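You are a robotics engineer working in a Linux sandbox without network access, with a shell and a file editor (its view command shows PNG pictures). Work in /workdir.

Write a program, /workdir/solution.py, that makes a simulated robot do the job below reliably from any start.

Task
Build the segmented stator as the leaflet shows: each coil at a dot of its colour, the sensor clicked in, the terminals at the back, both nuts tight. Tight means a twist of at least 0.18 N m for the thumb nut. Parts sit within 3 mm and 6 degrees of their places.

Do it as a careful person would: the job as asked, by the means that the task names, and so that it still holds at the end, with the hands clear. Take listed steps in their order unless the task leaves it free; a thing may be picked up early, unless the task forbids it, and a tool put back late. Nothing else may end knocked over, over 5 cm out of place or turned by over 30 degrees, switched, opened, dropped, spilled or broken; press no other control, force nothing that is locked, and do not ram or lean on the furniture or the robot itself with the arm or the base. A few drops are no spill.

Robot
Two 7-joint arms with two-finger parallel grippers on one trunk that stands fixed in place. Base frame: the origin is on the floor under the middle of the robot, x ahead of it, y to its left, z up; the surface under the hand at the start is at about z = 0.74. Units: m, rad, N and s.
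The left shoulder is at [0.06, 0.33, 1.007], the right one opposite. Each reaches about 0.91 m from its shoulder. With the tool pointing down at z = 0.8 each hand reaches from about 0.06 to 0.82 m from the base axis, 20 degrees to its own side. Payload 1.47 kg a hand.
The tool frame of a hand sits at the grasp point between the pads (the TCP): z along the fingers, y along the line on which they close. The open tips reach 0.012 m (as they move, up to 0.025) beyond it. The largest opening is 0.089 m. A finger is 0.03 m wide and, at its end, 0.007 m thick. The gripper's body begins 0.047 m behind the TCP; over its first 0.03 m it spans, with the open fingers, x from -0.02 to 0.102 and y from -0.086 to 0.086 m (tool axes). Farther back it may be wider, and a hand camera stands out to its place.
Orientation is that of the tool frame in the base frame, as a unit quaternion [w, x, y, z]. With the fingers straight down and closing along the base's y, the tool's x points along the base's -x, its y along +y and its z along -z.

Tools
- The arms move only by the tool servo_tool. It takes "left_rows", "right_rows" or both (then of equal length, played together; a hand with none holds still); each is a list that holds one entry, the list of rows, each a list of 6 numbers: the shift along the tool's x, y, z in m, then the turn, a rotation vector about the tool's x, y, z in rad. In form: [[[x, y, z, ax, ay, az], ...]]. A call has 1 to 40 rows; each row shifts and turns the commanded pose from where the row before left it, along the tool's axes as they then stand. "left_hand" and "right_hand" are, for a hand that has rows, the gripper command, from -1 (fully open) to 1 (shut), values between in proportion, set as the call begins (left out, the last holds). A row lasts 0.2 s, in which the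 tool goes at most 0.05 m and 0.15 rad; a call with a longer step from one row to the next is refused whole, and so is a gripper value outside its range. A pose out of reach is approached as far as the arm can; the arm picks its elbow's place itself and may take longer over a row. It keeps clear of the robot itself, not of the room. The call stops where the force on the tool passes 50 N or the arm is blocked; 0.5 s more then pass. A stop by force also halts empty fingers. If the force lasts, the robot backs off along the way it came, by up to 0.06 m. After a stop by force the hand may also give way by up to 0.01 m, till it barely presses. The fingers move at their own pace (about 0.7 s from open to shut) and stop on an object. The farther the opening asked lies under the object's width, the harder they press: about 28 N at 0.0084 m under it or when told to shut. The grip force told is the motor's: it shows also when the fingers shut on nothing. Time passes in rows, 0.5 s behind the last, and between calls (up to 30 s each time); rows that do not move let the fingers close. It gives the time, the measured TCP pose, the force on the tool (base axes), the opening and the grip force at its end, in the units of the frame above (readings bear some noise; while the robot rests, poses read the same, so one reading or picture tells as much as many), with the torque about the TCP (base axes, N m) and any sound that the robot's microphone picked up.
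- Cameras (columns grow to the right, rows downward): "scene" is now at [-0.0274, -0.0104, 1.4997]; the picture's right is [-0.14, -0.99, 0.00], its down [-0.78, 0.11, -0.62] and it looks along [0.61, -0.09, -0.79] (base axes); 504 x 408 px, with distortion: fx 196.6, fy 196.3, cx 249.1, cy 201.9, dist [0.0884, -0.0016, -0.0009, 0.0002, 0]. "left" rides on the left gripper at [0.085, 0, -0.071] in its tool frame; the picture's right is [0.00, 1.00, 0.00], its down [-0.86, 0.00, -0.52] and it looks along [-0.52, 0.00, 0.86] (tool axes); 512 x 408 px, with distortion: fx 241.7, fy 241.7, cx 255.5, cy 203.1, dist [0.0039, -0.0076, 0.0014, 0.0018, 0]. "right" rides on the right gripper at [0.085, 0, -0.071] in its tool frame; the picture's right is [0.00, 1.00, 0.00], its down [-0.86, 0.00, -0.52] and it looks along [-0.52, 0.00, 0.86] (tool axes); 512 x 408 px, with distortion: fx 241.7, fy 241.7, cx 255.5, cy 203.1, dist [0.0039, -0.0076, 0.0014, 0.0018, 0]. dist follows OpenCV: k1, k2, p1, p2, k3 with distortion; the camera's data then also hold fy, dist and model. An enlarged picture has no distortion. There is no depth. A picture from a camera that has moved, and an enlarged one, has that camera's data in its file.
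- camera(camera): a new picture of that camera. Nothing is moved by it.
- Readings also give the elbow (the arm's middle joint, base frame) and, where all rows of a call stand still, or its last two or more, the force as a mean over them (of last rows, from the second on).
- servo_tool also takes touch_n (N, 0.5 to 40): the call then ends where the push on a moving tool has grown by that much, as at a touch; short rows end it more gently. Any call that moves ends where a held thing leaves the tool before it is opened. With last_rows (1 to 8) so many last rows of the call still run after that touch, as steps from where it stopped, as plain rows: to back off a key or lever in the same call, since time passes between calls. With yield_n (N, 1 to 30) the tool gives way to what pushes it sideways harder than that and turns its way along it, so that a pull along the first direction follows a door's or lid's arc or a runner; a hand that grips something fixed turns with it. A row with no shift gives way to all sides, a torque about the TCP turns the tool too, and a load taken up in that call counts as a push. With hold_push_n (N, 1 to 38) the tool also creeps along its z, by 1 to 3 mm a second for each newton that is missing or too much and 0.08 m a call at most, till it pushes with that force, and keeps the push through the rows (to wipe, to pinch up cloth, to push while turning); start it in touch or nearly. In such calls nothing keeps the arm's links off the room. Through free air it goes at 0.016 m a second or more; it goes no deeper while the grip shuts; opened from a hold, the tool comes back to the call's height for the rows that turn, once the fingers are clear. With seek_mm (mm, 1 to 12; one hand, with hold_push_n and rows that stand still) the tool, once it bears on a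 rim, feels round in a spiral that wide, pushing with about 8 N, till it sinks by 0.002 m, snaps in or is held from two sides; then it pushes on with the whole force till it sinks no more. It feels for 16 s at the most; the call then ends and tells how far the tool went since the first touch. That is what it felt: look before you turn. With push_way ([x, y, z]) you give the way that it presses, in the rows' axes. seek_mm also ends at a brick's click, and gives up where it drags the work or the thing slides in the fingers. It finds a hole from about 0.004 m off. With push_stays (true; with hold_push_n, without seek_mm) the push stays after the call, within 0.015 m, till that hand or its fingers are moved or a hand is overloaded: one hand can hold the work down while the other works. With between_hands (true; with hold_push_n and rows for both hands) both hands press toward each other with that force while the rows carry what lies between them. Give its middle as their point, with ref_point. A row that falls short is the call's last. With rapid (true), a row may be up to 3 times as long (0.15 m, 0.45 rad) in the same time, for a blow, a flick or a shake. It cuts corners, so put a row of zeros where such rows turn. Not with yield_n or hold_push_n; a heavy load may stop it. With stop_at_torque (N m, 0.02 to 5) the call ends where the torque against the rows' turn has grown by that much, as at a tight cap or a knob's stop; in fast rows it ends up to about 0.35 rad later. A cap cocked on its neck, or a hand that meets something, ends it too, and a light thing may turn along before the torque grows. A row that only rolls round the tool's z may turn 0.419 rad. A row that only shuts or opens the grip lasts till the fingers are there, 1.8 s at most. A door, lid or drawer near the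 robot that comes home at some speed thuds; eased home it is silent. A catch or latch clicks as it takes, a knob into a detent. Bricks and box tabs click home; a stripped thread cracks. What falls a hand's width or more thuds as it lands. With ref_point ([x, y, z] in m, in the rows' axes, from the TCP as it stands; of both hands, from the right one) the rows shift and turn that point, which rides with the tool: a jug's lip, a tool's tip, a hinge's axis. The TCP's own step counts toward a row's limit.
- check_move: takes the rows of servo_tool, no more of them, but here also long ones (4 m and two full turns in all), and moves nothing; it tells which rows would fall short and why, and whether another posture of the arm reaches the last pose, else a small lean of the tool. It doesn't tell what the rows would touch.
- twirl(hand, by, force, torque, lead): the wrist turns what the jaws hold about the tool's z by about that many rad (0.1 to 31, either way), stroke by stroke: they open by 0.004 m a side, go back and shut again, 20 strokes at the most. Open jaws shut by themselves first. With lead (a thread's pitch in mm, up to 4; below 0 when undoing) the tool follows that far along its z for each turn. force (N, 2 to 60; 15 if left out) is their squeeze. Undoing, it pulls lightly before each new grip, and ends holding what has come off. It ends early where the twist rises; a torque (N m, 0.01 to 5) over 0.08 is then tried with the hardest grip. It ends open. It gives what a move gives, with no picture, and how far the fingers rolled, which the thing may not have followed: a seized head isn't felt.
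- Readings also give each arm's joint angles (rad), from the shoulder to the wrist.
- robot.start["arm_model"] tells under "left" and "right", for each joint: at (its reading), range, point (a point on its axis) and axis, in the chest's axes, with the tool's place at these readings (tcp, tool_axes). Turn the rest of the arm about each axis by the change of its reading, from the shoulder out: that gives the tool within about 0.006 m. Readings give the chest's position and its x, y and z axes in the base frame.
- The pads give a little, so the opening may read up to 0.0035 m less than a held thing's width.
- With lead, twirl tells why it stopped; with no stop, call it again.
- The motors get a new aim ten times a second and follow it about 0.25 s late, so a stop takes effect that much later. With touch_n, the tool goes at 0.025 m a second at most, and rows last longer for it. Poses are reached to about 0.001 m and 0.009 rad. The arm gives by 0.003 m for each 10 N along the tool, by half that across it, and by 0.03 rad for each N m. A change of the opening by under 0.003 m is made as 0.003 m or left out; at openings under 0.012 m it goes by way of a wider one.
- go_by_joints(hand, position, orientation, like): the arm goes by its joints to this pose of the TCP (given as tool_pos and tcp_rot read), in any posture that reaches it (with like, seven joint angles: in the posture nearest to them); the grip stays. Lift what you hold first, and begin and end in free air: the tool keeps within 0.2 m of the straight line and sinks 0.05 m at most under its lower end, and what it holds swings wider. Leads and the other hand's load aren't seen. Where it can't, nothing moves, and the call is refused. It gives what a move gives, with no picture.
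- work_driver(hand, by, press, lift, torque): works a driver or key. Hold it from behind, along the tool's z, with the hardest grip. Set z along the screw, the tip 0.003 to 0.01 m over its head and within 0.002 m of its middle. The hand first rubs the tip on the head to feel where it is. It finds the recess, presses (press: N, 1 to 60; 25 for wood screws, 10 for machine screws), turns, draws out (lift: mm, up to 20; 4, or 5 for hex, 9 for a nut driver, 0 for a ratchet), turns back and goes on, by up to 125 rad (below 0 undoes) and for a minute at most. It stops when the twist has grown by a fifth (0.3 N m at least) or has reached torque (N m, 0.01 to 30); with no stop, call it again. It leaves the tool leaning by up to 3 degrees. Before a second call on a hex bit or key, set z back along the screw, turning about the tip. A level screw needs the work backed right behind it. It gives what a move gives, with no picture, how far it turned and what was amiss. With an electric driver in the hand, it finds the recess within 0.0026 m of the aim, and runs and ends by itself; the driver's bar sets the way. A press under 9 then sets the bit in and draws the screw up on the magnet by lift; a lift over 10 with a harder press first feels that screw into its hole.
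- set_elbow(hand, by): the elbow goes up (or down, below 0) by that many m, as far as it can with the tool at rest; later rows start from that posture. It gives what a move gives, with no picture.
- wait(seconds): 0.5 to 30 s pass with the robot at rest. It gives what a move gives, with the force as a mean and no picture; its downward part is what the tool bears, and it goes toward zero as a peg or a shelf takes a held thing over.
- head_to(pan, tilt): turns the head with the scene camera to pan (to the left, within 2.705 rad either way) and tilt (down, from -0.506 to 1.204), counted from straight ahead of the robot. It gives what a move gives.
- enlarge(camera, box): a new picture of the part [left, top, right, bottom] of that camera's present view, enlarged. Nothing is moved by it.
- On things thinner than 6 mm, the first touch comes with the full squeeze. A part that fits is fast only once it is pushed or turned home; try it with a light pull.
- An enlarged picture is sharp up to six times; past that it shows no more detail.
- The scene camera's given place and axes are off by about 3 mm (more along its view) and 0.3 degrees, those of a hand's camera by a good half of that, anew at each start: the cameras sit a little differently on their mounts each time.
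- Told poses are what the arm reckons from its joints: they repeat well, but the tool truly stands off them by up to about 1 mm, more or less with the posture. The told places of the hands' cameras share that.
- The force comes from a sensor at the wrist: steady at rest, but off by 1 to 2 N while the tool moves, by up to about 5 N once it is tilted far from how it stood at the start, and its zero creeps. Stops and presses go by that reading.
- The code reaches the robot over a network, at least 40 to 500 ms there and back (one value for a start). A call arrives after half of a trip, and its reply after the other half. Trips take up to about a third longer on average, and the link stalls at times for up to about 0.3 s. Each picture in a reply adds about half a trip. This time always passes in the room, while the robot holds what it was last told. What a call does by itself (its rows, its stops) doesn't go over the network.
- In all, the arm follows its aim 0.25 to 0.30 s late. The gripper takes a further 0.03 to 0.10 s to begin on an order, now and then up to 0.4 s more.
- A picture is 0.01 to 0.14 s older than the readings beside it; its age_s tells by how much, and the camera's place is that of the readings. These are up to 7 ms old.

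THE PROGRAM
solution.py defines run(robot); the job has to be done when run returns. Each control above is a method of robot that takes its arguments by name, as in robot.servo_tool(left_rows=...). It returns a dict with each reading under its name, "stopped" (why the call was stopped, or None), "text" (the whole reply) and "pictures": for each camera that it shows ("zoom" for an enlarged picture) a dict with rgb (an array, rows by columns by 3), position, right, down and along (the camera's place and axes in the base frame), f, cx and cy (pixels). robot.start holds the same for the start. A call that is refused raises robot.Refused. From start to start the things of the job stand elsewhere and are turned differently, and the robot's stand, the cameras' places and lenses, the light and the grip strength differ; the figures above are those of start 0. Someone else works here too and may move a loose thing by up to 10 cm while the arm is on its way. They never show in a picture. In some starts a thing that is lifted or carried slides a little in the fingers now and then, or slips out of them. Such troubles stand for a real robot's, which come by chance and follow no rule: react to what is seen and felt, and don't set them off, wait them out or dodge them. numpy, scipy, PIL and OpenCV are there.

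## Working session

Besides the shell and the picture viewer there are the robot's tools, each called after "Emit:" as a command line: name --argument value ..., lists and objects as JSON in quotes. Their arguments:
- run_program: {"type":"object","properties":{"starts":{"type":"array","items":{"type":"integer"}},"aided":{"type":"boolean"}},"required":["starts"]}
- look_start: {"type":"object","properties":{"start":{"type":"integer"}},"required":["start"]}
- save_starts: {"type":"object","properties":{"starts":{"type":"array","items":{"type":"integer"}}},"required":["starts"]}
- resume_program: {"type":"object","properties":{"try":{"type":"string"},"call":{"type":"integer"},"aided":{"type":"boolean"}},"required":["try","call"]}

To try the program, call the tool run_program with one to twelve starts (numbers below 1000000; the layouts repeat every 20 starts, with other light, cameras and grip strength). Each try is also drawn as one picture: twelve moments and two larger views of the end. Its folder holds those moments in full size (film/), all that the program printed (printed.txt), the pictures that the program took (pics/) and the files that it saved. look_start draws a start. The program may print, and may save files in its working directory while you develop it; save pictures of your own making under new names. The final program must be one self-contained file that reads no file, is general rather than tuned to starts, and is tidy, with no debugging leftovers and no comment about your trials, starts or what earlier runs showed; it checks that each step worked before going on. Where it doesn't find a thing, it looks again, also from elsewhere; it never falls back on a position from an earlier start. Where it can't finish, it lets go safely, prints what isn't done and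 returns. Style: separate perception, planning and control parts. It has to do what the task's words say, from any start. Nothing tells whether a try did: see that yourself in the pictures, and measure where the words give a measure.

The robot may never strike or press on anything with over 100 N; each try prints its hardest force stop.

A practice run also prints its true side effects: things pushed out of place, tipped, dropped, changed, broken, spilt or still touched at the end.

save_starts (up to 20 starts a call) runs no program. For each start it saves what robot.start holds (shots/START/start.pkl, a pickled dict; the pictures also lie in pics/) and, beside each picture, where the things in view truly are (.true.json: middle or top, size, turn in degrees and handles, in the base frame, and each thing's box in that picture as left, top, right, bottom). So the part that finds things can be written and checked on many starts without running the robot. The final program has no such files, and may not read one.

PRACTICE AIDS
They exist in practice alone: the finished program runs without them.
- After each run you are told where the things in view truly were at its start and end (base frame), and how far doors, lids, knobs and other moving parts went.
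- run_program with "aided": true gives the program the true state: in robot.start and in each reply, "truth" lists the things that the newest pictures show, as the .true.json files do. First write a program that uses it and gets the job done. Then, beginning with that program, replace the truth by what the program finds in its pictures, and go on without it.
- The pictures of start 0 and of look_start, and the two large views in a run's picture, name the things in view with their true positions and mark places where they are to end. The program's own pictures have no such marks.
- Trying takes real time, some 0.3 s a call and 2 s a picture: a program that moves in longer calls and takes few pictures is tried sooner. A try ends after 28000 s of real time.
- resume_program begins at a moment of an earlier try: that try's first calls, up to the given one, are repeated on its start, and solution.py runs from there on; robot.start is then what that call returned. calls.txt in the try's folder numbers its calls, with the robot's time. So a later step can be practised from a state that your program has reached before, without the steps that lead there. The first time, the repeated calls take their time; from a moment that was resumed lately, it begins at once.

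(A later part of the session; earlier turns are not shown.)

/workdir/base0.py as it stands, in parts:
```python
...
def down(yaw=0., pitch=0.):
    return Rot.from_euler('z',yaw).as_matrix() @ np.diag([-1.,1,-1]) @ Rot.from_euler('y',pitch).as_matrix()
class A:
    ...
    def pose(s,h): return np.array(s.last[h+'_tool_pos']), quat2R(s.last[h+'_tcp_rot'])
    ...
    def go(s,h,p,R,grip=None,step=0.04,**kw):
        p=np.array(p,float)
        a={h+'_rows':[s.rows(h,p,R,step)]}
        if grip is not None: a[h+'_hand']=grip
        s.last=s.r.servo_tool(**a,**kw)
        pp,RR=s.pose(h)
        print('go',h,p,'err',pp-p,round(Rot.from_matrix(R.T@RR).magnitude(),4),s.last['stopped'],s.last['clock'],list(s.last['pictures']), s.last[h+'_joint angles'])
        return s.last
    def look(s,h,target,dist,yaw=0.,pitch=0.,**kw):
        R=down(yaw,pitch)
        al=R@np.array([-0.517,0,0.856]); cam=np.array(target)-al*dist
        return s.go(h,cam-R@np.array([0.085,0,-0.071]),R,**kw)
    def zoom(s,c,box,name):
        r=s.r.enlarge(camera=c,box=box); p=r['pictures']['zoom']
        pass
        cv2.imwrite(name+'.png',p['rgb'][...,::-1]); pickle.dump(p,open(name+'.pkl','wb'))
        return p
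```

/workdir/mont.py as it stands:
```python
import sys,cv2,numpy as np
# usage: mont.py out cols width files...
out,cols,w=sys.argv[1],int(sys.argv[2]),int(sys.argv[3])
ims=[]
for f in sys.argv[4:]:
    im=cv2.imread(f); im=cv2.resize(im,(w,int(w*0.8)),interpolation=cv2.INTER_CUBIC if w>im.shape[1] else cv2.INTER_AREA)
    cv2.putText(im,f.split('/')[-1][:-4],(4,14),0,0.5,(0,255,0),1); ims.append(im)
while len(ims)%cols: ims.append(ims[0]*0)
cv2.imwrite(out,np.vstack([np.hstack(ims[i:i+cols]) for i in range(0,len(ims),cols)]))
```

View /workdir/my/a.png

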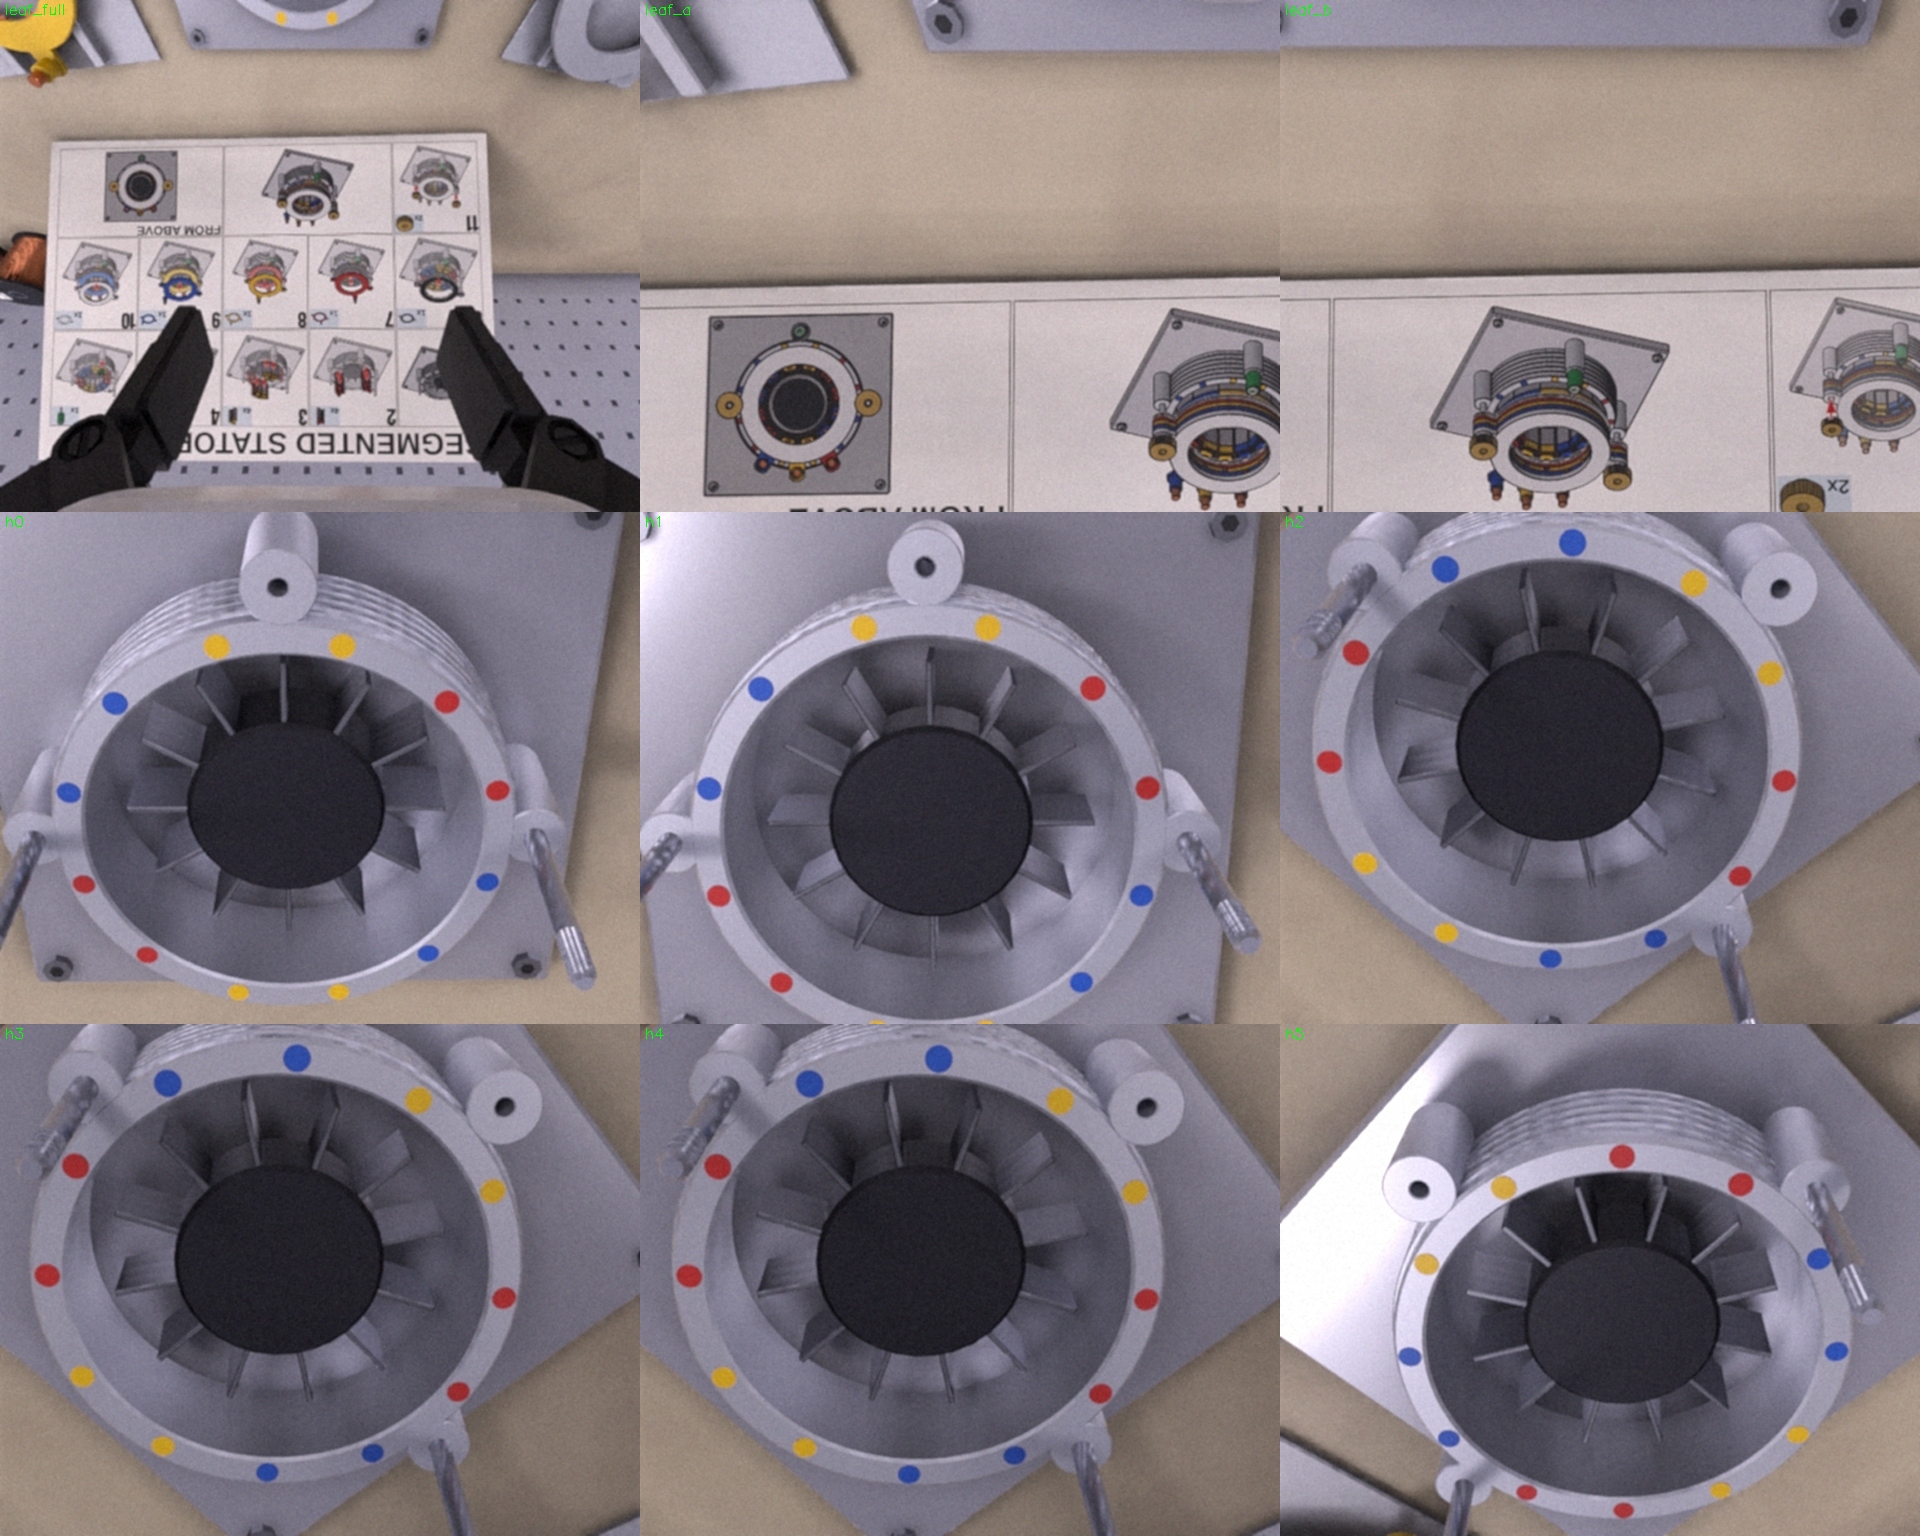

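View /workdir/my/b.png

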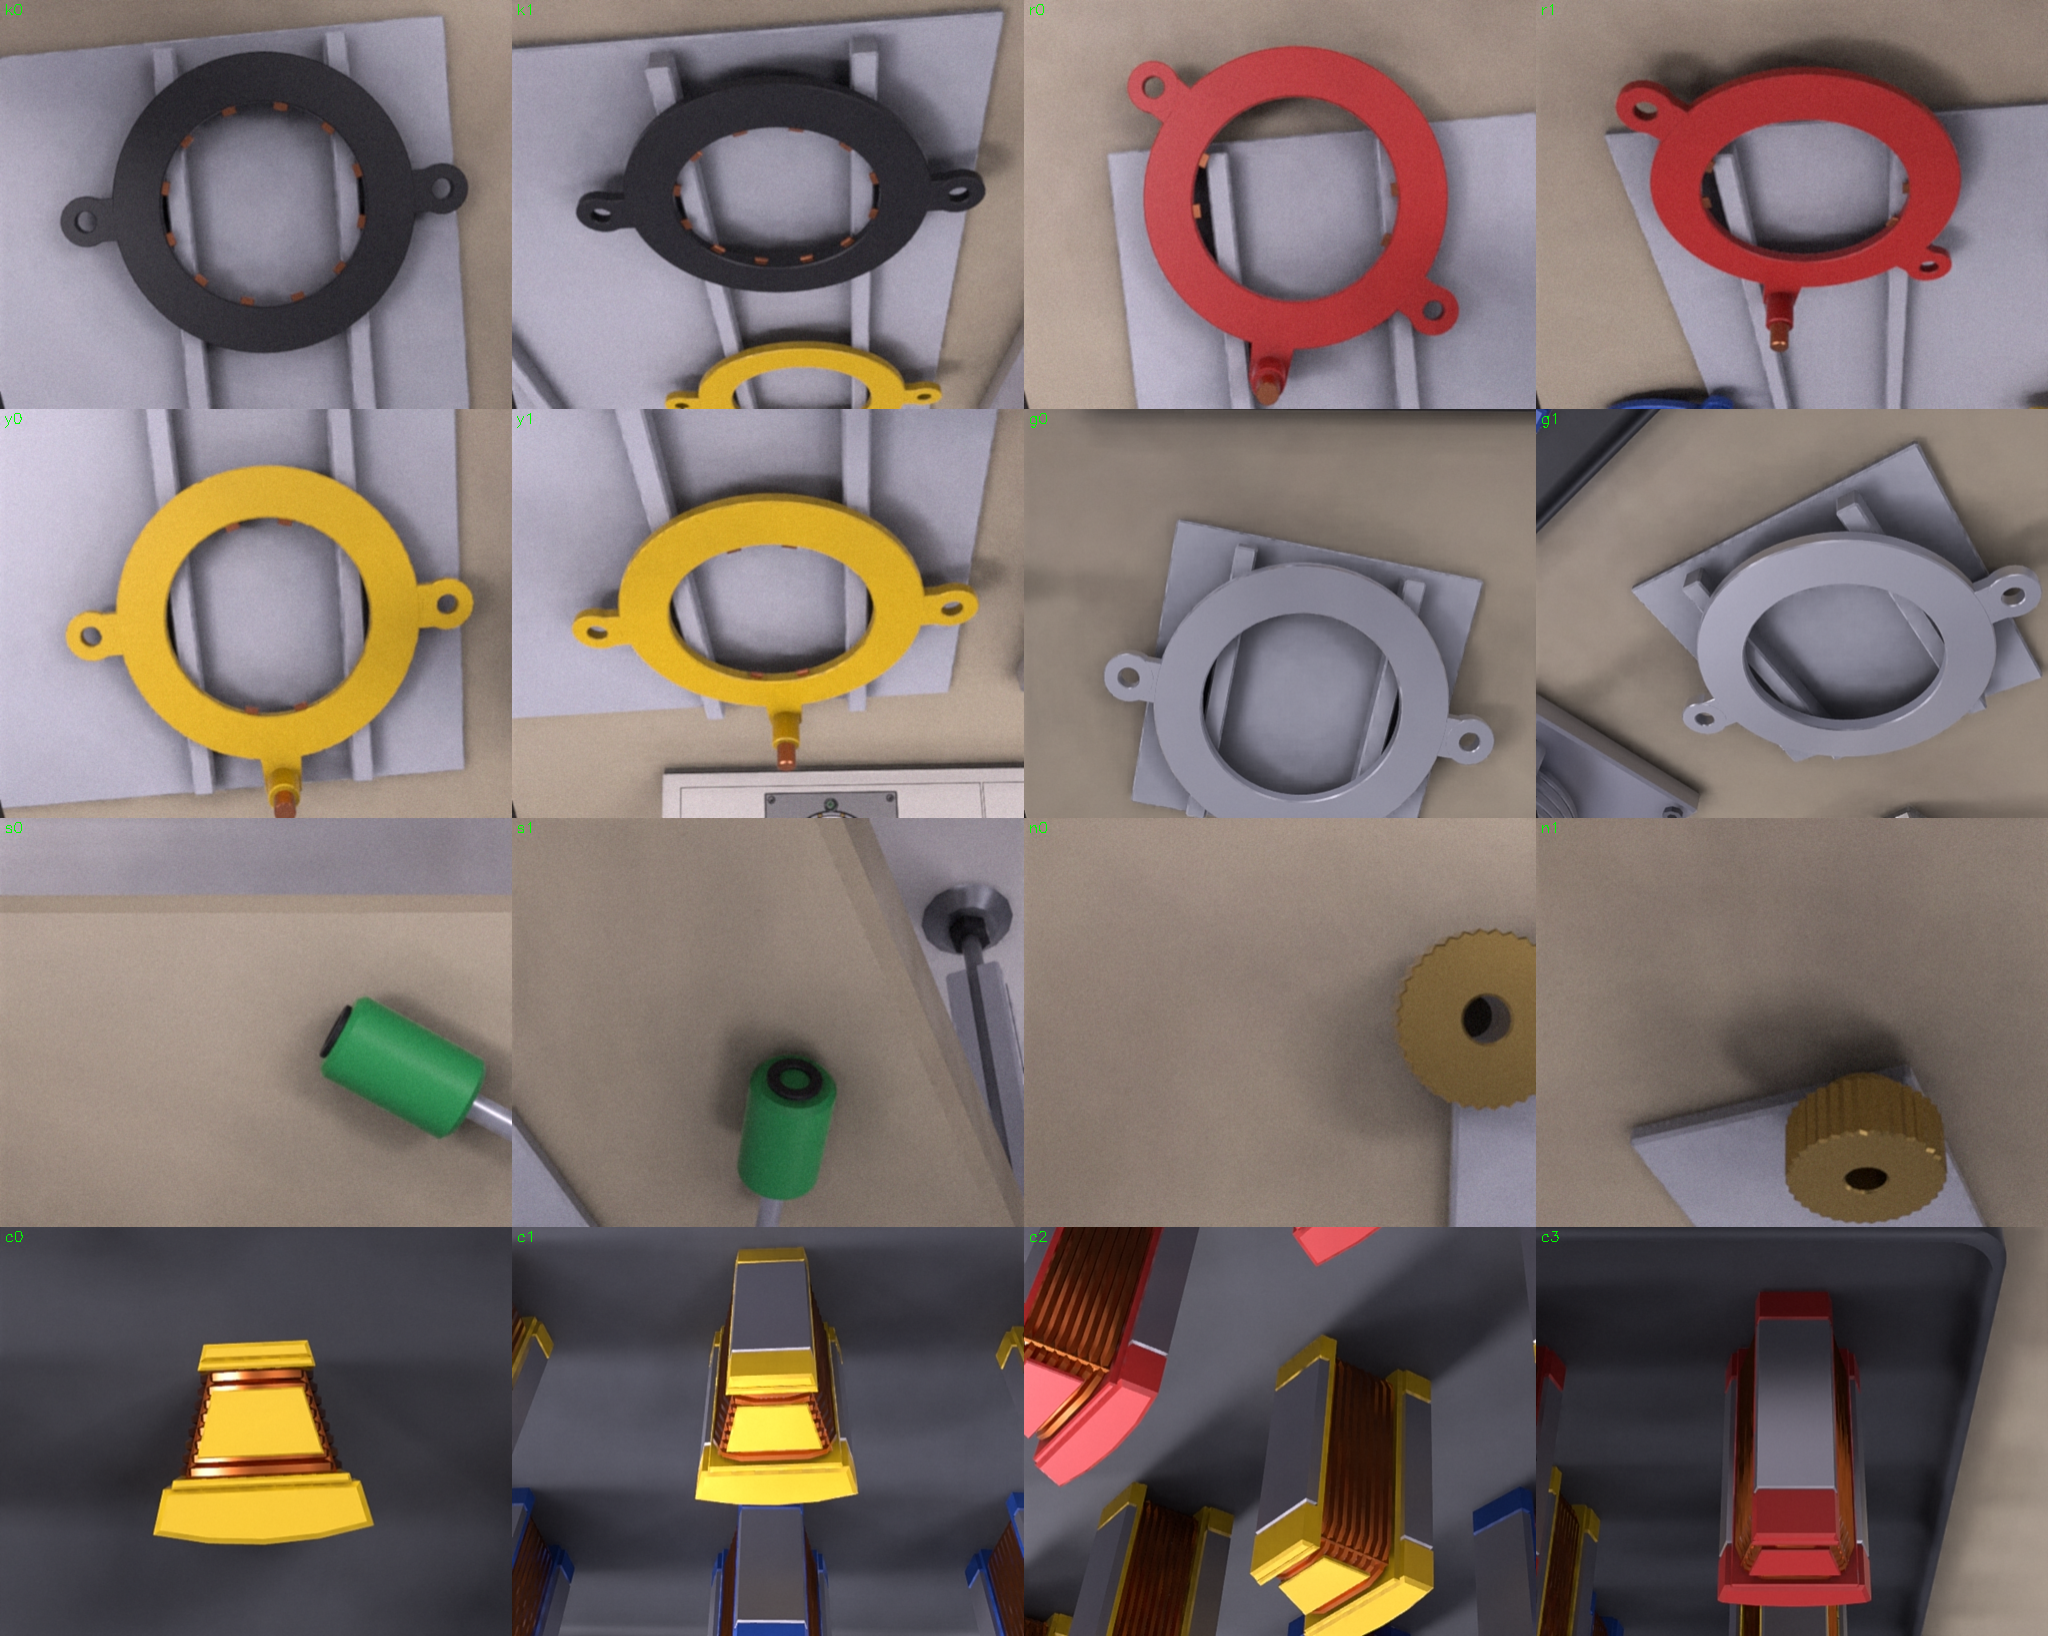

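```bash
cd /workdir; cat > meas.py <<'EOF'
import numpy as np, cv2, pickle
from scipy.optimize import least_squares
from scipy.spatial.transform import Rotation as Rot
np.set_printoptions(precision=4, suppress=True, linewidth=160)
D='runs/005_start0/'
def L(n,d=D): return pickle.load(open(d+n+'.pkl','rb'))
def camRT(p,e):
    R=np.array([p['right'],p['down'],p['along']]).T
    u,s,vt=np.linalg.svd(R);R=u@vt
    return p['position']+R@e[:3], R@Rot.from_rotvec(e[3:6]).as_matrix()
def proj(p,X,e=np.zeros(6)):
    t,R=camRT(p,e); d=(np.atleast_2d(X)-t)@R
    return np.c_[p['cx']+p['f']*d[:,0]/d[:,2],p['cy']+p['f']*d[:,1]/d[:,2]]
def onz(p,uv,z,e=np.zeros(6)):
    t,R=camRT(p,e); uv=np.atleast_2d(uv).astype(float)
    d=np.c_[(uv[:,0]-p['cx'])/p['f'],(uv[:,1]-p['cy'])/p['f'],np.ones(len(uv))]@R.T
    return t+d*((z-t[2])/d[:,2])[:,None]
def tri(obs,e=np.zeros(6)):
    r=least_squares(lambda X:np.concatenate([proj(p,X,e)[0]-uv for p,uv in obs]),onz(obs[0][0],obs[0][1],0.78,e)[0])
    return r.x,np.abs(r.fun).max()
def ortho(p,c,z,half,res,e=np.zeros(6),yaw=0):
    n=int(2*half/res); g=(np.arange(n)-(n-1)/2)*res
    a,b=np.meshgrid(g,g,indexing='ij'); cs,sn=np.cos(yaw),np.sin(yaw)
    X=np.c_[c[0]+cs*a.ravel()-sn*b.ravel(),c[1]+sn*a.ravel()+cs*b.ravel(),np.full(n*n,z)]
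    uv=proj(p,X,e).reshape(n,n,2).astype(np.float32)
    return cv2.remap(p['rgb'][...,::-1].copy(),uv[...,0],uv[...,1],cv2.INTER_CUBIC)
if __name__=='__main__':
    obs=[]
    for n in ['h0','h1','h2','h3','h5']:
        p=L(n); hsv=cv2.cvtColor(p['rgb'],cv2.COLOR_RGB2HSV)
        m=((hsv[...,1]>110)&(hsv[...,2]>70)).astype(np.uint8)
        k,lab,st,c=cv2.connectedComponentsWithStats(m)
        for i in range(1,k):
            x,y,w,h,ar=st[i]
            if 80<ar<500 and y+h<408 and ar>0.65*w*h: obs.append((p,c[i],n))
    P=np.array([onz(p,c,0.8)[0] for p,c,n in obs]); c0=np.array([0.626,0.])
    idx=np.round((np.degrees(np.arctan2(P[:,1]-c0[1],P[:,0]-c0[0]))-15)/30)
    def res(x):
        an=np.radians(15+30*idx)+x[3]
        return np.concatenate([proj(p,[x[0]+x[4]*np.cos(a),x[1]+x[4]*np.sin(a),x[2]],x[5:])[0]-c for (p,c,n),a in zip(obs,an)]+[x[5:8]/0.002*0.3,x[8:]/0.003*0.3])
    r=least_squares(res,np.r_[c0,0.8,0,0.055,np.zeros(6)]); print(r.x*1000,len(obs),r.fun.std())
    print(r.fun[:-6].reshape(-1,2).round(1).T)
    np.save('my/e0.npy',r.x)
EOF
python3 meas.py
```

```text
[ 638.9529   -2.4139  813.6028  277.0145   34.3649  -39.2343   27.091    76.2548   58.1477  262.3927 -226.8486] 58 26.426872651538858
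[[ 17.9  14.9   7.4  14.5   0.7   7.6  -2.9   2.   -3.4  -0.8  -1.8  -2.6 -56.3  28.8 -21.1  22.9  20.4  17.6  17.7 -29.9  18.8 -56.  -41.3 -16.5 -38.6  55.
   39.3  47.6  33.   42.1 -34.2  38.7 -48.  -44.7 -39.  -14.8 -35.2  59.   -6.9  50.9  35.   44.7 -33.5 -20.1 -46.7 -42.6   9.2   2.7  10.2  -4.8   5.8  -9.8
    0.2 -10.6  -3.9  -9.4  -6.1  -7.6]
 [  2.4   2.9   2.1   2.6  -0.1   4.9  -1.2   7.4   0.    8.2   6.4   2.9  22.  -29.5  59.2 -30.2 -20.6 -32.2 -14.4  39.5 -12.4  14.8  14.4  60.5 -37.8  -6.5
   -7.6  -3.7 -11.   -1.4  40.3  -2.3  10.2 -23.3  17.7  64.2 -34.5  -2.2 -73.4   0.2  -6.8   2.3  43.1 -53.5  13.  -19.9  -1.1  -1.2  -1.6  -3.1  -0.6  -4.9
    2.   -5.1   3.9  -2.9   3.2   0.7]]
```

```bash
cd /workdir; python3 - <<'EOF'
from meas import *
obs=[]
for n in ['h0','h1','h2','h3','h5']:
    p=L(n); hsv=cv2.cvtColor(p['rgb'],cv2.COLOR_RGB2HSV)
    m=((hsv[...,1]>110)&(hsv[...,2]>70)).astype(np.uint8)
    k,lab,st,c=cv2.connectedComponentsWithStats(m)
    cs=[c[i] for i in range(1,k) if 80<st[i][4]<500 and st[i][1]+st[i][3]<408 and st[i][4]>0.65*st[i][2]*st[i][3]]
    P=onz(p,cs,0.795)
    r=least_squares(lambda x:np.hypot(P[:,0]-x[0],P[:,1]-x[1])-x[2],[0.63,0,0.05])
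    an=np.degrees(np.arctan2(P[:,1]-r.x[1],P[:,0]-r.x[0]))
    print(n,r.x,(an%30).round(1))
    obs+=[(p,c,i) for c,i in zip(cs,np.round((an-15)/30))]
idx=np.array([o[2] for o in obs])
def res(x):
    an=np.radians(15+30*idx)+x[3]
    return np.concatenate([proj(p,[x[0]+x[4]*np.cos(a),x[1]+x[4]*np.sin(a),x[2]],x[5:])[0]-c for (p,c,n),a in zip(obs,an)]+[x[5:8]/0.002*0.3,x[8:]/0.003*0.3])
r=least_squares(res,np.r_[0.63,0,0.8,0,0.055,np.zeros(6)]); print(r.x*1000,len(obs),r.fun.std())
print(r.fun[:-6].reshape(-1,2).round(1).T)
np.save('my/e0.npy',r.x)
EOF
```

```text
h0 [ 0.6399 -0.009   0.0552] [15.  15.1 15.1 14.9 15.  14.8 15.  14.9 14.9 14.9 14.9 14.9]
h1 [ 0.6419 -0.0088  0.0554] [15.  15.  14.9 15.  14.9 15.  15.  14.9 14.9 14.9]
h2 [ 0.6417 -0.012   0.0553] [15.  14.9 15.1 14.9 15.1 14.9 14.9 14.9 14.9 15.  14.9 14.9]
h3 [ 0.6418 -0.0123  0.0553] [15.1 14.9 15.1 14.8 15.1 14.8 14.9 14.8 14.9 14.9 14.9 14.9]
h5 [ 0.6421 -0.0058  0.0551] [15.  15.1 14.9 15.1 14.9 15.  14.9 14.9 14.9 15.  15.  14.9]
[644.7886  -9.8211 788.2827   5.558   55.6883  -1.2856   1.1609   5.8057   2.8139   1.2283  -6.0476] 58 0.2990205626343448
[[ 0.7  0.7  0.7  0.7  0.7  0.4  0.5  0.3  0.4  0.4  0.6  0.5 -0.3 -0.3 -0.3 -0.2 -0.4 -0.3 -0.4 -0.2 -0.3 -0.3 -0.2 -0.3 -0.2 -0.3 -0.3 -0.3 -0.3 -0.2 -0.4
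  -0.3 -0.3 -0.3  0.3  0.1  0.2  0.2  0.2  0.1 -0.   0.3  0.1  0.2  0.1  0.3 -0.2  0.  -0.3  0.4 -0.4 -0.  -0.4 -0.  -0.4 -0.2 -0.3 -0.1]
 [ 0.1  0.1  0.2  0.1  0.1  0.1  0.1  0.   0.1  0.1  0.  -0.1  0.1  0.1  0.   0.   0.1  0.   0.  -0.1  0.2 -0.1  0.4  0.4  0.3  0.2  0.2  0.1  0.   0.1 -0.
  -0.  -0.  -0.1 -0.1 -0.1 -0.1 -0.1 -0.2 -0.3 -0.4 -0.2 -0.5 -0.4 -0.7 -0.5 -0.1 -0.1 -0.2 -0.  -0.2  0.2 -0.   0.2  0.2  0.2  0.2  0.4]]
```

```bash
cd /workdir; cat > reach0.py <<'EOF'
from meas import *
import json
for k in range(20):
    d=pickle.load(open(f'shots/{k}/start.pkl','rb')); p=d['pictures']['right']
    c=onz(p,[265,185],0.79)[0]
    im=ortho(p,c,0.79,0.25,0.001).astype(np.float32)
    b,g,r=cv2.split(im); s=r+g+b+30
    ch={'r':(r-g)/s,'y':(g-b)/s,'b':(b-r)/s}
    ch={k_:np.clip(cv2.GaussianBlur(v,(0,0),1.5)-cv2.GaussianBlur(v,(0,0),5),-0.02,0.02) for k_,v in ch.items()}
    best=(-1,)
    for yaw in range(-30,31,2):
        S=0
        for i,cn in enumerate('ybbrryybbrry'):
            a=np.radians(15+30*i+yaw)
            S=S+np.roll(ch[cn],(-int(round(55.5*np.cos(a))),-int(round(55.5*np.sin(a)))),(0,1))
        i,j=np.unravel_index(S.argmax(),S.shape)
        if S.max()>best[0]: best=(S.max(),c[0]+(i-249.5)/1000,c[1]+(j-249.5)/1000,yaw)
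    H=np.array(best[1:3])
    T={}
    for cc in ('scene','right','left'):
        for t in json.load(open(f'shots/{k}/pics/000_{cc}.true.json'))['things']: T[(t['name'],tuple(t['centre']))]=t
    C=np.array([t['centre'][:2] for t in T.values() if 'coil' in t['name']]); Y=[t['yaw'] for t in T.values() if 'coil' in t['name']]
    Rg=np.array([t['centre'][:2] for t in T.values() if 'ring' in t['name']])
    SL,SR=np.array([0.06,0.33]),np.array([0.06,-0.33]); n=np.linalg.norm
    print(k,np.round(best,3),'H: L %.3f R %.3f'%(n(H-SL),n(H-SR)),'coils L %.2f-%.2f R %.2f-%.2f'%(n(C-SL,axis=1).min(),n(C-SL,axis=1).max(),n(C-SR,axis=1).min(),n(C-SR,axis=1).max()),'rings R %.2f-%.2f'%(n(Rg-SR,axis=1).min(),n(Rg-SR,axis=1).max()),len(C),min(Y),max(Y),set(t['tilt'] for t in T.values() if 'coil' in t['name']))
EOF
python3 reach0.py
```

```text
0 [ 0.24   0.644 -0.008 -2.   ] H: L 0.674 R 0.666 coils L 0.38-0.52 R 0.62-0.82 rings R 0.44-0.68 12 -6.0 9.0 {0}
1 [ 0.24   0.44  -0.111 -2.   ] H: L 0.582 R 0.439 coils L 0.23-0.41 R 0.44-0.64 rings R 0.22-0.54 12 -13.0 2.0 {0}
2 [ 0.24   0.59  -0.011 -2.   ] H: L 0.630 R 0.619 coils L 0.34-0.46 R 0.64-0.84 rings R 0.38-0.63 12 -13.0 2.0 {0}
3 [ 0.24   0.541 -0.062 -2.   ] H: L 0.621 R 0.551 coils L 0.28-0.46 R 0.50-0.71 rings R 0.41-0.64 12 -5.0 10.0 {0}
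4 [ 0.24   0.589 -0.009 -2.   ] H: L 0.629 R 0.619 coils L 0.35-0.48 R 0.64-0.85 rings R 0.38-0.59 12 -1.0 14.0 {0}
5 [ 0.24   0.544 -0.062 -2.   ] H: L 0.623 R 0.554 coils L 0.28-0.45 R 0.55-0.75 rings R 0.36-0.65 12 0.0 15.0 {0}
6 [ 0.24   0.543 -0.158 -2.   ] H: L 0.687 R 0.512 coils L 0.33-0.51 R 0.47-0.67 rings R 0.36-0.62 12 -9.0 6.0 {0}
7 [ 0.24   0.49  -0.011 -2.   ] H: L 0.549 R 0.535 coils L 0.23-0.39 R 0.56-0.77 rings R 0.31-0.56 12 -1.0 14.0 {0}
8 [ 0.24   0.442 -0.212 -2.   ] H: L 0.663 R 0.400 coils L 0.26-0.46 R 0.37-0.57 rings R 0.29-0.60 12 -2.0 13.0 {0}
9 [ 0.24   0.494 -0.11  -2.   ] H: L 0.619 R 0.487 coils L 0.28-0.46 R 0.47-0.68 rings R 0.33-0.58 12 -5.0 10.0 {0}
10 [ 0.24   0.642 -0.159 -2.   ] H: L 0.760 R 0.607 coils L 0.42-0.58 R 0.54-0.75 rings R 0.44-0.72 12 -12.0 3.0 {0}
11 [ 0.24   0.443 -0.164 -2.   ] H: L 0.625 R 0.417 coils L 0.21-0.41 R 0.43-0.64 rings R 0.29-0.58 12 -1.0 14.0 {0}
12 [ 0.24   0.54  -0.208 -2.   ] H: L 0.722 R 0.496 coils L 0.34-0.53 R 0.44-0.64 rings R 0.37-0.59 12 -6.0 9.0 {0}
13 [ 0.24   0.491 -0.112 -2.   ] H: L 0.617 R 0.483 coils L 0.28-0.45 R 0.45-0.66 rings R 0.27-0.56 12 -16.0 -1.0 {0}
14 [ 0.24   0.488 -0.209 -2.   ] H: L 0.688 R 0.445 coils L 0.30-0.50 R 0.40-0.60 rings R 0.33-0.57 12 -1.0 14.0 {0}
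15 [ 0.24   0.493 -0.108 -2.   ] H: L 0.616 R 0.487 coils L 0.28-0.46 R 0.45-0.66 rings R 0.28-0.55 12 -12.0 3.0 {0}
16 [ 0.24   0.592 -0.061 -2.   ] H: L 0.660 R 0.596 coils L 0.35-0.48 R 0.59-0.80 rings R 0.45-0.69 12 -15.0 0.0 {0}
17 [ 0.24   0.593 -0.06  -2.   ] H: L 0.661 R 0.598 coils L 0.36-0.50 R 0.58-0.79 rings R 0.38-0.65 12 -11.0 4.0 {0}
18 [ 0.24   0.489 -0.162 -2.   ] H: L 0.653 R 0.461 coils L 0.29-0.49 R 0.44-0.65 rings R 0.28-0.58 12 -4.0 11.0 {0}
19 [ 0.24   0.589 -0.06  -2.   ] H: L 0.657 R 0.594 coils L 0.37-0.52 R 0.57-0.78 rings R 0.40-0.64 12 -7.0 8.0 {0}
```

```bash
cd /workdir; cat > explore2.py <<'EOF'
def shot(a,h,name,target,dist,yaw,pitch,half):
    a.look(h,target,dist,yaw,pitch)
    w=min(250,241.7*half/dist)
    a.zoom(h,[int(255.5-w),int(203-w*0.8),int(255.5+w),int(203+w*0.8)],name)
    pickle.dump({k:v for k,v in a.last.items() if k!='pictures'},open(name+'_r.pkl','wb'))
def touch(a,h,xy,z0,z1,yaw=0):
    a.go(h,[xy[0],xy[1],z0],down(yaw),grip=1)
    r=a.go(h,[xy[0],xy[1],z1],down(yaw),step=0.002,touch_n=3)
    print('   TOUCH',r[h+'_tool_pos'],r[h+'_wrist_force'],r[h+'_width'])
    a.go(h,[xy[0],xy[1],z0],down(yaw))
def run(robot):
    a=A(robot)
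    a.go('left',[0.35,0.45,1.08],down())
    H=[0.644,-0.009,0.79]
    for i,(d,y,p) in enumerate([(0.35,0,0),(0.2,0,0),(0.25,0,-0.45),(0.2,-0.8,0.1),(0.2,-1.57,0.1),(0.27,-1.57,-0.5),(0.22,-2.4,-0.2),(0.22,-3.1,0.0)]):
        shot(a,'right','hr%d'%i,H,d,y,p,0.11)
    a.go('right',[0.5,-0.1,0.95],down(-1.5))
    a.go('right',[0.5,-0.1,0.95],down(0))
    for i in range(4): a.go('right',[0.5,-0.1,0.95],down(0))
    for i in range(2): 
        a.last=robot.servo_tool(right_rows=[[[0,0,0,0,0,0]]]); print(a.pose('right')[0])
    for i in range(6): 
        a.last=robot.servo_tool(right_rows=[[[0.0003,0,0,0,0,0]]]); print(a.pose('right')[0])
    for i in range(6): 
        a.last=robot.servo_tool(right_rows=[[[-0.0003,0,0,0,0,0]]]); print(a.pose('right')[0])
    a.go('right',[0.55,-0.1,0.85],down(0))
    touch(a,'right',[0.54,-0.09],0.79,0.73)
    print(a.last['text'])
    a.go('right',[0.55,-0.1,0.87],down(0))
    a.go('right',[0.644,-0.009,0.87],down(0))
    touch(a,'right',[0.644,-0.009],0.83,0.76)
    a.go('right',[0.644,-0.009,0.87],down(0))
    touch(a,'right',[0.644-0.04,-0.009+0.04],0.85,0.78,-0.78)
    a.go('right',[0.6,-0.009,0.9],down(0))
    a.go('right',[0.45,-0.05,0.95],down(0),grip=-1)
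    # the left camera looks at the right hand
    a.go('left',[0.45,0.3,1.05],down(-0.5))
    a.go('right',[0.45,0.0,0.95],down(-1.57),grip=1-2*0.026/0.089)
    shot(a,'left','f0',[0.45,0.0,0.98],0.33,-1.0,-0.9,0.1)
    print(a.pose('right'),a.last['right_width'])
    a.go('right',[0.45,0.0,0.95],down(-1.0),grip=1-2*0.026/0.089)
    shot(a,'left','f1',[0.45,0.0,0.98],0.33,-1.0,-0.9,0.1)
    a.go('right',[0.45,0.0,0.95],down(-1.0),grip=1)
    shot(a,'left','f2',[0.45,0.0,0.98],0.33,-1.0,-0.9,0.1)
    a.go('right',[0.45,0.0,0.95],down(-1.0),grip=-1)
    shot(a,'left','f3',[0.45,0.0,0.98],0.33,-1.0,-0.9,0.1)
    a.go('right',[0.45,0.0,0.95],down(-2.57),grip=1-2*0.026/0.089)
    shot(a,'left','f4',[0.45,0.0,0.98],0.33,-1.0,-0.9,0.1)
    a.go('right',[0.35,-0.4,1.08],down())
    for i,(d,y,p) in enumerate([(0.35,0,0),(0.2,0,0),(0.2,0.8,0.1),(0.2,1.57,0.1),(0.22,3.1,0.0)]):
        shot(a,'left','hl%d'%i,H,d,y,p,0.11)
EOF
cat base0.py explore2.py > solution.py
```

```text
(no output)
```

Emit:
run_program --starts '[0]'

```text
start 0: the program ran to its end; ended at 123 s after 79 calls; force stops 0; side effects: none; picture: runs/006_start0/film.png
truly, at the start (base frame, m): red coil segment middle [0.438, 0.334, 0.77], turned 0.0 degrees; red coil segment middle [0.437, 0.276, 0.77], turned 3.0 degrees; yellow coil segment middle [0.494, 0.333, 0.77], turned -3.0 degrees; yellow coil segment middle [0.493, 0.275, 0.77], turned 0.0 degrees; blue coil segment middle [0.55, 0.333, 0.77], turned -6.0 degrees; blue coil segment middle [0.549, 0.275, 0.77], turned -3.0 degrees; red coil segment middle [0.437, 0.218, 0.77], turned 6.0 degrees; red coil segment middle [0.437, 0.16, 0.77], turned 9.0 degrees; yellow coil segment middle [0.493, 0.217, 0.77],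 turned 3.0 degrees; yellow coil segment middle [0.493, 0.159, 0.77], turned 6.0 degrees; blue coil segment middle [0.549, 0.217, 0.77], turned 0.0 degrees; blue coil segment middle [0.549, 0.159, 0.77], turned 3.0 degrees; black bus ring middle [0.514, -0.223, 0.756], turned -85.0 degrees; red bus ring middle [0.494, -0.413, 0.768], turned -129.0 degrees; yellow bus ring middle [0.682, -0.207, 0.768], turned -85.0 degrees; blue bus ring middle [0.726, -0.485, 0.762], turned 95.0 degrees
truly, at the end (base frame, m): red coil segment middle [0.438, 0.334, 0.77], turned 0.0 degrees; red coil segment middle [0.437, 0.276, 0.77], turned 3.0 degrees; yellow coil segment middle [0.494, 0.333, 0.77], turned -3.0 degrees; yellow coil segment middle [0.493, 0.275, 0.77], turned 0.0 degrees; blue coil segment middle [0.55, 0.333, 0.77], turned -6.0 degrees; blue coil segment middle [0.549, 0.275, 0.77], turned -3.0 degrees; red coil segment middle [0.437, 0.218, 0.77], turned 6.0 degrees; red coil segment middle [0.437, 0.16, 0.77], turned 9.0 degrees; yellow coil segment middle [0.493, 0.217, 0.77], turned 3.0 degrees; yellow coil segment middle [0.493, 0.159, 0.77], turned 6.0 degrees; blue coil segment middle [0.549, 0.217, 0.77], turned 0.0 degrees; blue coil segment middle [0.549, 0.159, 0.77], turned 3.0 degrees; black bus ring middle [0.514, -0.223, 0.756], turned -85.0 degrees; red bus ring middle [0.494, -0.413, 0.768], turned -129.0 degrees; yellow bus ring middle [0.682, -0.207, 0.768], turned -85.0 degrees; blue bus ring middle [0.726, -0.485, 0.762], turned 95.0 degrees
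.95] err [-0.0009  0.0003  0.0003] 0.0075 None 81.1 [] [0.733, 0.051, -0.108, 2.032, 0.002, 1.061, -2.524]
go left [0.45 0.3  1.05] err [-0.0003  0.0007 -0.0005] 0.0036 None 83.8 [] [1.67, -0.99, -1.009, 2.039, -0.798, 1.723, -2.843]
go right [0.45 0.   0.95] err [-0.0007 -0.0001 -0.0003] 0.007 None 87.2 [] [0.803, 0.152, -0.106, 1.908, 0.021, 1.084, -0.88]
go left [0.3317 0.1842 1.0444] err [ 0.0003 -0.0008  0.0005] 0.0058 None 89.8 [] [1.33, -1.915, -0.881, 2.909, -1.075, 1.159, -3.018]
(array([ 0.4492, -0.    ,  0.95  ]), array([[ 0.0014,  1.    , -0.0014],
       [ 1.    , -0.0014,  0.0014],
       [ 0.0014, -0.0014, -1.    ]])) 0.0256
go right [0.45 0.   0.95] err [0.0005 0.     0.0002] 0.0035 None 92.1 [] [0.754, 0.154, -0.056, 1.904, 0.012, 1.086, -1.452]
go left [0.3317 0.1842 1.0444] err [ 0.0002 -0.0011 -0.0007] 0.0017 None 93.9 [] [1.328, -1.915, -0.885, 2.911, -1.075, 1.159, -3.016]
go right [0.45 0.   0.95] err [0.0005 0.     0.    ] 0.0023 None 95.9 [] [0.754, 0.154, -0.056, 1.902, 0.012, 1.086, -1.45]
go left [0.3317 0.1842 1.0444] err [0.0002 0.0001 0.0005] 0.0046 None 96.9 [] [1.328, -1.915, -0.881, 2.908, -1.072, 1.161, -3.019]
go right [0.45 0.   0.95] err [-0.0006 -0.      0.0008] 0.0046 None 98.9 [] [0.756, 0.148, -0.056, 1.909, 0.005, 1.08, -1.443]
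go left [0.3317 0.1842 1.0444] err [0.0001 0.     0.0005] 0.0074 None 99.9 [] [1.333, -1.908, -0.873, 2.904, -1.07, 1.162, -3.018]
go right [0.45 0.   0.95] err [-0.0002  0.0003 -0.0012] 0.0035 None 103.8 [] [0.915, 0.154, -0.225, 1.913, 0.038, 1.077, 0.106]
go left [0.3317 0.1842 1.0444] err [ 0.0002  0.0002 -0.0005] 0.0081 None 104.8 [] [1.326, -1.92, -0.888, 2.908, -1.07, 1.162, -3.03]
go right [ 0.35 -0.4   1.08] err [0.0003 0.     0.0002] 0.0035 None 110.3 [] [0.93, -0.934, -0.688, 2.217, -0.539, 1.71, -2.749]
go left [ 0.5481 -0.009   1.0186] err [ 0.0006  0.0007 -0.0004] 0.0087 None 113.3 [] [2.967, -0.801, -1.824, 1.286, -0.764, 1.597, -2.117]
go left [ 0.6256 -0.009   0.8902] err [ 0.0005  0.     -0.0002] 0.0049 None 115.6 [] [3.063, -1.124, -1.873, 1.14, -1.044, 1.506, -2.168]
go left [ 0.6382 -0.015   0.8915] err [-0.0078  0.0049 -0.0011] 0.5413 None 117.5 [] [3.058, -1.288, -1.627, 1.066, -1.265, 1.653, -1.887]
go left [ 0.644  -0.0173  0.8915] err [0.0003 0.     0.0004] 0.0063 None 120.9 [] [3.042, -1.285, -1.651, 1.066, -1.227, 1.56, -0.6]
go left [ 0.6727 -0.0102  0.9073] err [-0.0223 -0.0039 -0.0122] 1.2021 None 122.8 [] [3.056, -1.333, -1.562, 1.031, -1.332, 1.623, -0.278]
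```

```bash
cd /workdir/runs/006_start0; sed -n 2,75p printed.txt | cut -c1-170 | grep -v "^left\|^chest\|^head"; python3 ../../mont.py /workdir/my/a.png 3 640 f0.png f1.png f2.png f3.png f4.png hr5.png
```

```text
go right [ 0.5481 -0.009   1.0186] err [0.0003 0.0006 0.001 ] 0.0 None 3.9 [] [0.705, 0.384, -0.159, 1.395, 0.061, 1.368, -2.595]
go right [ 0.6256 -0.009   0.8902] err [-0.001  -0.0002 -0.0001] 0.0045 None 6.1 [] [0.63, 0.702, -0.171, 1.272, 0.119, 1.18, -2.688]
go right [ 0.542  -0.009   0.8995] err [ 0.0016 -0.0004 -0.0011] 0.0043 None 9.0 [] [0.983, 0.257, -0.36, 2.08, -0.387, 0.485, -2.173]
go right [ 0.6382 -0.003   0.8915] err [-0.0009  0.0002  0.0004] 0.0057 None 12.0 [] [0.635, 0.806, -0.26, 1.098, 0.29, 1.299, -1.979]
go right [ 0.644  -0.0007  0.8915] err [ 0.0007 -0.0002  0.0008] 0.0051 None 14.6 [] [0.714, 0.77, -0.368, 1.199, 0.375, 1.187, -1.255]
go right [0.6439 0.1157 0.9043] err [-0.0001 -0.0736 -0.0084] 0.384 None 16.5 [] [0.71, 1.115, -0.386, 0.546, 0.244, 1.569, -1.058]
go right [0.682  0.0258 0.8993] err [-0.0377  0.013  -0.004 ] 0.7744 None 18.1 [] [0.667, 1.173, -0.314, 0.428, 0.187, 1.63, -0.977]
go right [ 0.6727 -0.0078  0.9073] err [ 0.0007  0.     -0.0001] 0.0068 None 21.9 [] [0.648, 0.948, -0.377, 0.833, 0.312, 1.4, 0.325]
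go right [ 0.5  -0.1   0.95] err [-0.0013 -0.0001  0.0004] 0.0024 None 25.8 [] [0.717, 0.105, -0.244, 1.967, 0.03, 1.075, -1.182]
go right [ 0.5  -0.1   0.95] err [0.0011 0.0001 0.0013] 0.0035 None 29.1 [] [0.614, 0.108, -0.138, 1.958, 0.016, 1.077, -2.674]
go right [ 0.5  -0.1   0.95] err [ 0.0001 -0.0001 -0.0004] 0.0035 None 30.2 [] [0.614, 0.108, -0.138, 1.963, 0.016, 1.073, -2.67]
go right [ 0.5  -0.1   0.95] err [ 0.0002 -0.0001 -0.0003] 0.0035 None 31.2 [] [0.614, 0.108, -0.138, 1.963, 0.016, 1.073, -2.67]
go right [ 0.5  -0.1   0.95] err [-0.0008  0.0002  0.0005] 0.0049 None 32.3 [] [0.614, 0.099, -0.138, 1.972, 0.016, 1.066, -2.669]
go right [ 0.5  -0.1   0.95] err [ 0.0004 -0.0001 -0.0001] 0.0049 None 33.3 [] [0.614, 0.103, -0.138, 1.97, 0.016, 1.066, -2.67]
[ 0.5003 -0.1001  0.95  ]
[ 0.5003 -0.1001  0.95  ]
[ 0.5004 -0.1001  0.95  ]
[ 0.5004 -0.1001  0.95  ]
[ 0.499  -0.0998  0.9498]
[ 0.4991 -0.0999  0.9499]
[ 0.4991 -0.0999  0.9498]
[ 0.4991 -0.0999  0.9498]
[ 0.4991 -0.0999  0.9498]
[ 0.4991 -0.0999  0.9498]
[ 0.4991 -0.0999  0.9498]
[ 0.4991 -0.0999  0.9498]
[ 0.5001 -0.1003  0.9499]
[ 0.5    -0.1003  0.9498]
go right [ 0.55 -0.1   0.85] err [-0.0002  0.0018  0.0007] 0.0 None 49.8 [] [0.62, 0.377, -0.195, 1.908, 0.093, 0.866, -2.765]
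go right [ 0.54 -0.09  0.79] err [-0.001  -0.0009 -0.0004] 0.0028 None 51.0 [] [0.614, 0.469, -0.162, 1.967, 0.11, 0.716, -2.754]
go right [ 0.54 -0.09  0.73] err [-0.0003 -0.0002  0.0344] 0.0028 stopped in row 15 (right hand): the force on the tool changed by as much as was asked; the commanded pos
   TOUCH [0.5397, -0.0902, 0.7644] [0.2, -0.3, 0.6] 0.0
go right [ 0.54 -0.09  0.79] err [-0.0006 -0.0008 -0.0004] 0.002 None 55.8 [] [0.632, 0.471, -0.178, 1.967, 0.122, 0.716, -2.761]
clock: 55.8
right_tool_pos: [0.5394, -0.0908, 0.7896]
right_tcp_rot: [0.0, 0.0, 1.0, -0.001]
right_wrist_force: [0.0, -0.4, -0.3]
right_ft_torque: [0.05, 0.02, 0.01]
right_width: 0.0
right_finger_force: 23.0
right_joint angles: [0.632, 0.471, -0.178, 1.967, 0.122, 0.716, -2.761]
right_elbow: [0.2101, -0.2321, 1.245]
right joints allow a turn about the tool's z of: [6.283, -1.047]
go right [ 0.55 -0.1   0.87] err [-0.0003 -0.0001 -0.0003] 0.0 None 57.3 [] [0.607, 0.346, -0.185, 1.89, 0.079, 0.913, -2.756]
go right [ 0.644 -0.009  0.87 ] err [ 0.0004  0.0007 -0.0002] 0.0066 None 59.6 [] [0.6, 0.794, -0.161, 1.176, 0.131, 1.18, -2.707]
go right [ 0.644 -0.009  0.83 ] err [-0.0007 -0.0003 -0.0005] 0.006 None 60.8 [] [0.599, 0.834, -0.15, 1.222, 0.124, 1.101, -2.702]
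go right [ 0.644 -0.009  0.76 ] err [-0.0003 -0.0008  0.0404] 0.0049 stopped in row 17 (right hand): the force on the tool changed by as much as was asked; the commanded 
   TOUCH [0.6437, -0.0098, 0.8004] [0.4, -0.2, 0.6] 0.0
go right [ 0.644 -0.009  0.83 ] err [-0.0003  0.0007  0.0002] 0.0087 None 66.2 [] [0.59, 0.822, -0.134, 1.243, 0.113, 1.075, -2.698]
go right [ 0.644 -0.009  0.87 ] err [ 0.0003 -0.0006  0.0003] 0.0075 None 67.4 [] [0.586, 0.785, -0.133, 1.187, 0.094, 1.171, -2.688]
go right [0.604 0.031 0.85 ] err [-0.0002  0.     -0.0006] 0.0071 None 69.6 [] [0.77, 0.766, -0.272, 1.3, 0.215, 1.107, -1.883]
go right [0.604 0.031 0.78 ] err [-0.0001  0.0005  0.0322] 0.0042 stopped in row 21 (right hand): the force on the tool changed by as much as was asked; the commanded pos
   TOUCH [0.6039, 0.0315, 0.8122] [0.2, -0.1, 0.4] 0.0
go right [0.604 0.031 0.85 ] err [-0.0004 -0.0001 -0.0006] 0.0025 None 76.3 [] [0.759, 0.761, -0.255, 1.307, 0.194, 1.098, -1.874]
go right [ 0.6   -0.009  0.9  ] err [ 0.0013 -0.0006  0.0009] 0.0028 None 79.3 [] [0.614, 0.602, -0.108, 1.398, 0.065, 1.143, -2.642]
go right [ 0.45 -0.05  0.95] err [-0.0009  0.0003  0.0003] 0.0075 None 81.1 [] [0.733, 0.051, -0.108, 2.032, 0.002, 1.061, -2.524]
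go left [0.45 0.3  1.05] err [-0.0003  0.0007 -0.0005] 0.0036 None 83.8 [] [1.67, -0.99, -1.009, 2.039, -0.798, 1.723, -2.843]
go right [0.45 0.   0.95] err [-0.0007 -0.0001 -0.0003] 0.007 None 87.2 [] [0.803, 0.152, -0.106, 1.908, 0.021, 1.084, -0.88]
go left [0.3317 0.1842 1.0444] err [ 0.0003 -0.0008  0.0005] 0.0058 None 89.8 [] [1.33, -1.915, -0.881, 2.909, -1.075, 1.159, -3.018]
(array([ 0.4492, -0.    ,  0.95  ]), array([[ 0.0014,  1.    , -0.0014],
       [ 1.    , -0.0014,  0.0014],
       [ 0.0014, -0.0014, -1.    ]])) 0.0256
go right [0.45 0.   0.95] err [0.0005 0.     0.0002] 0.0035 None 92.1 [] [0.754, 0.154, -0.056, 1.904, 0.012, 1.086, -1.452]
```

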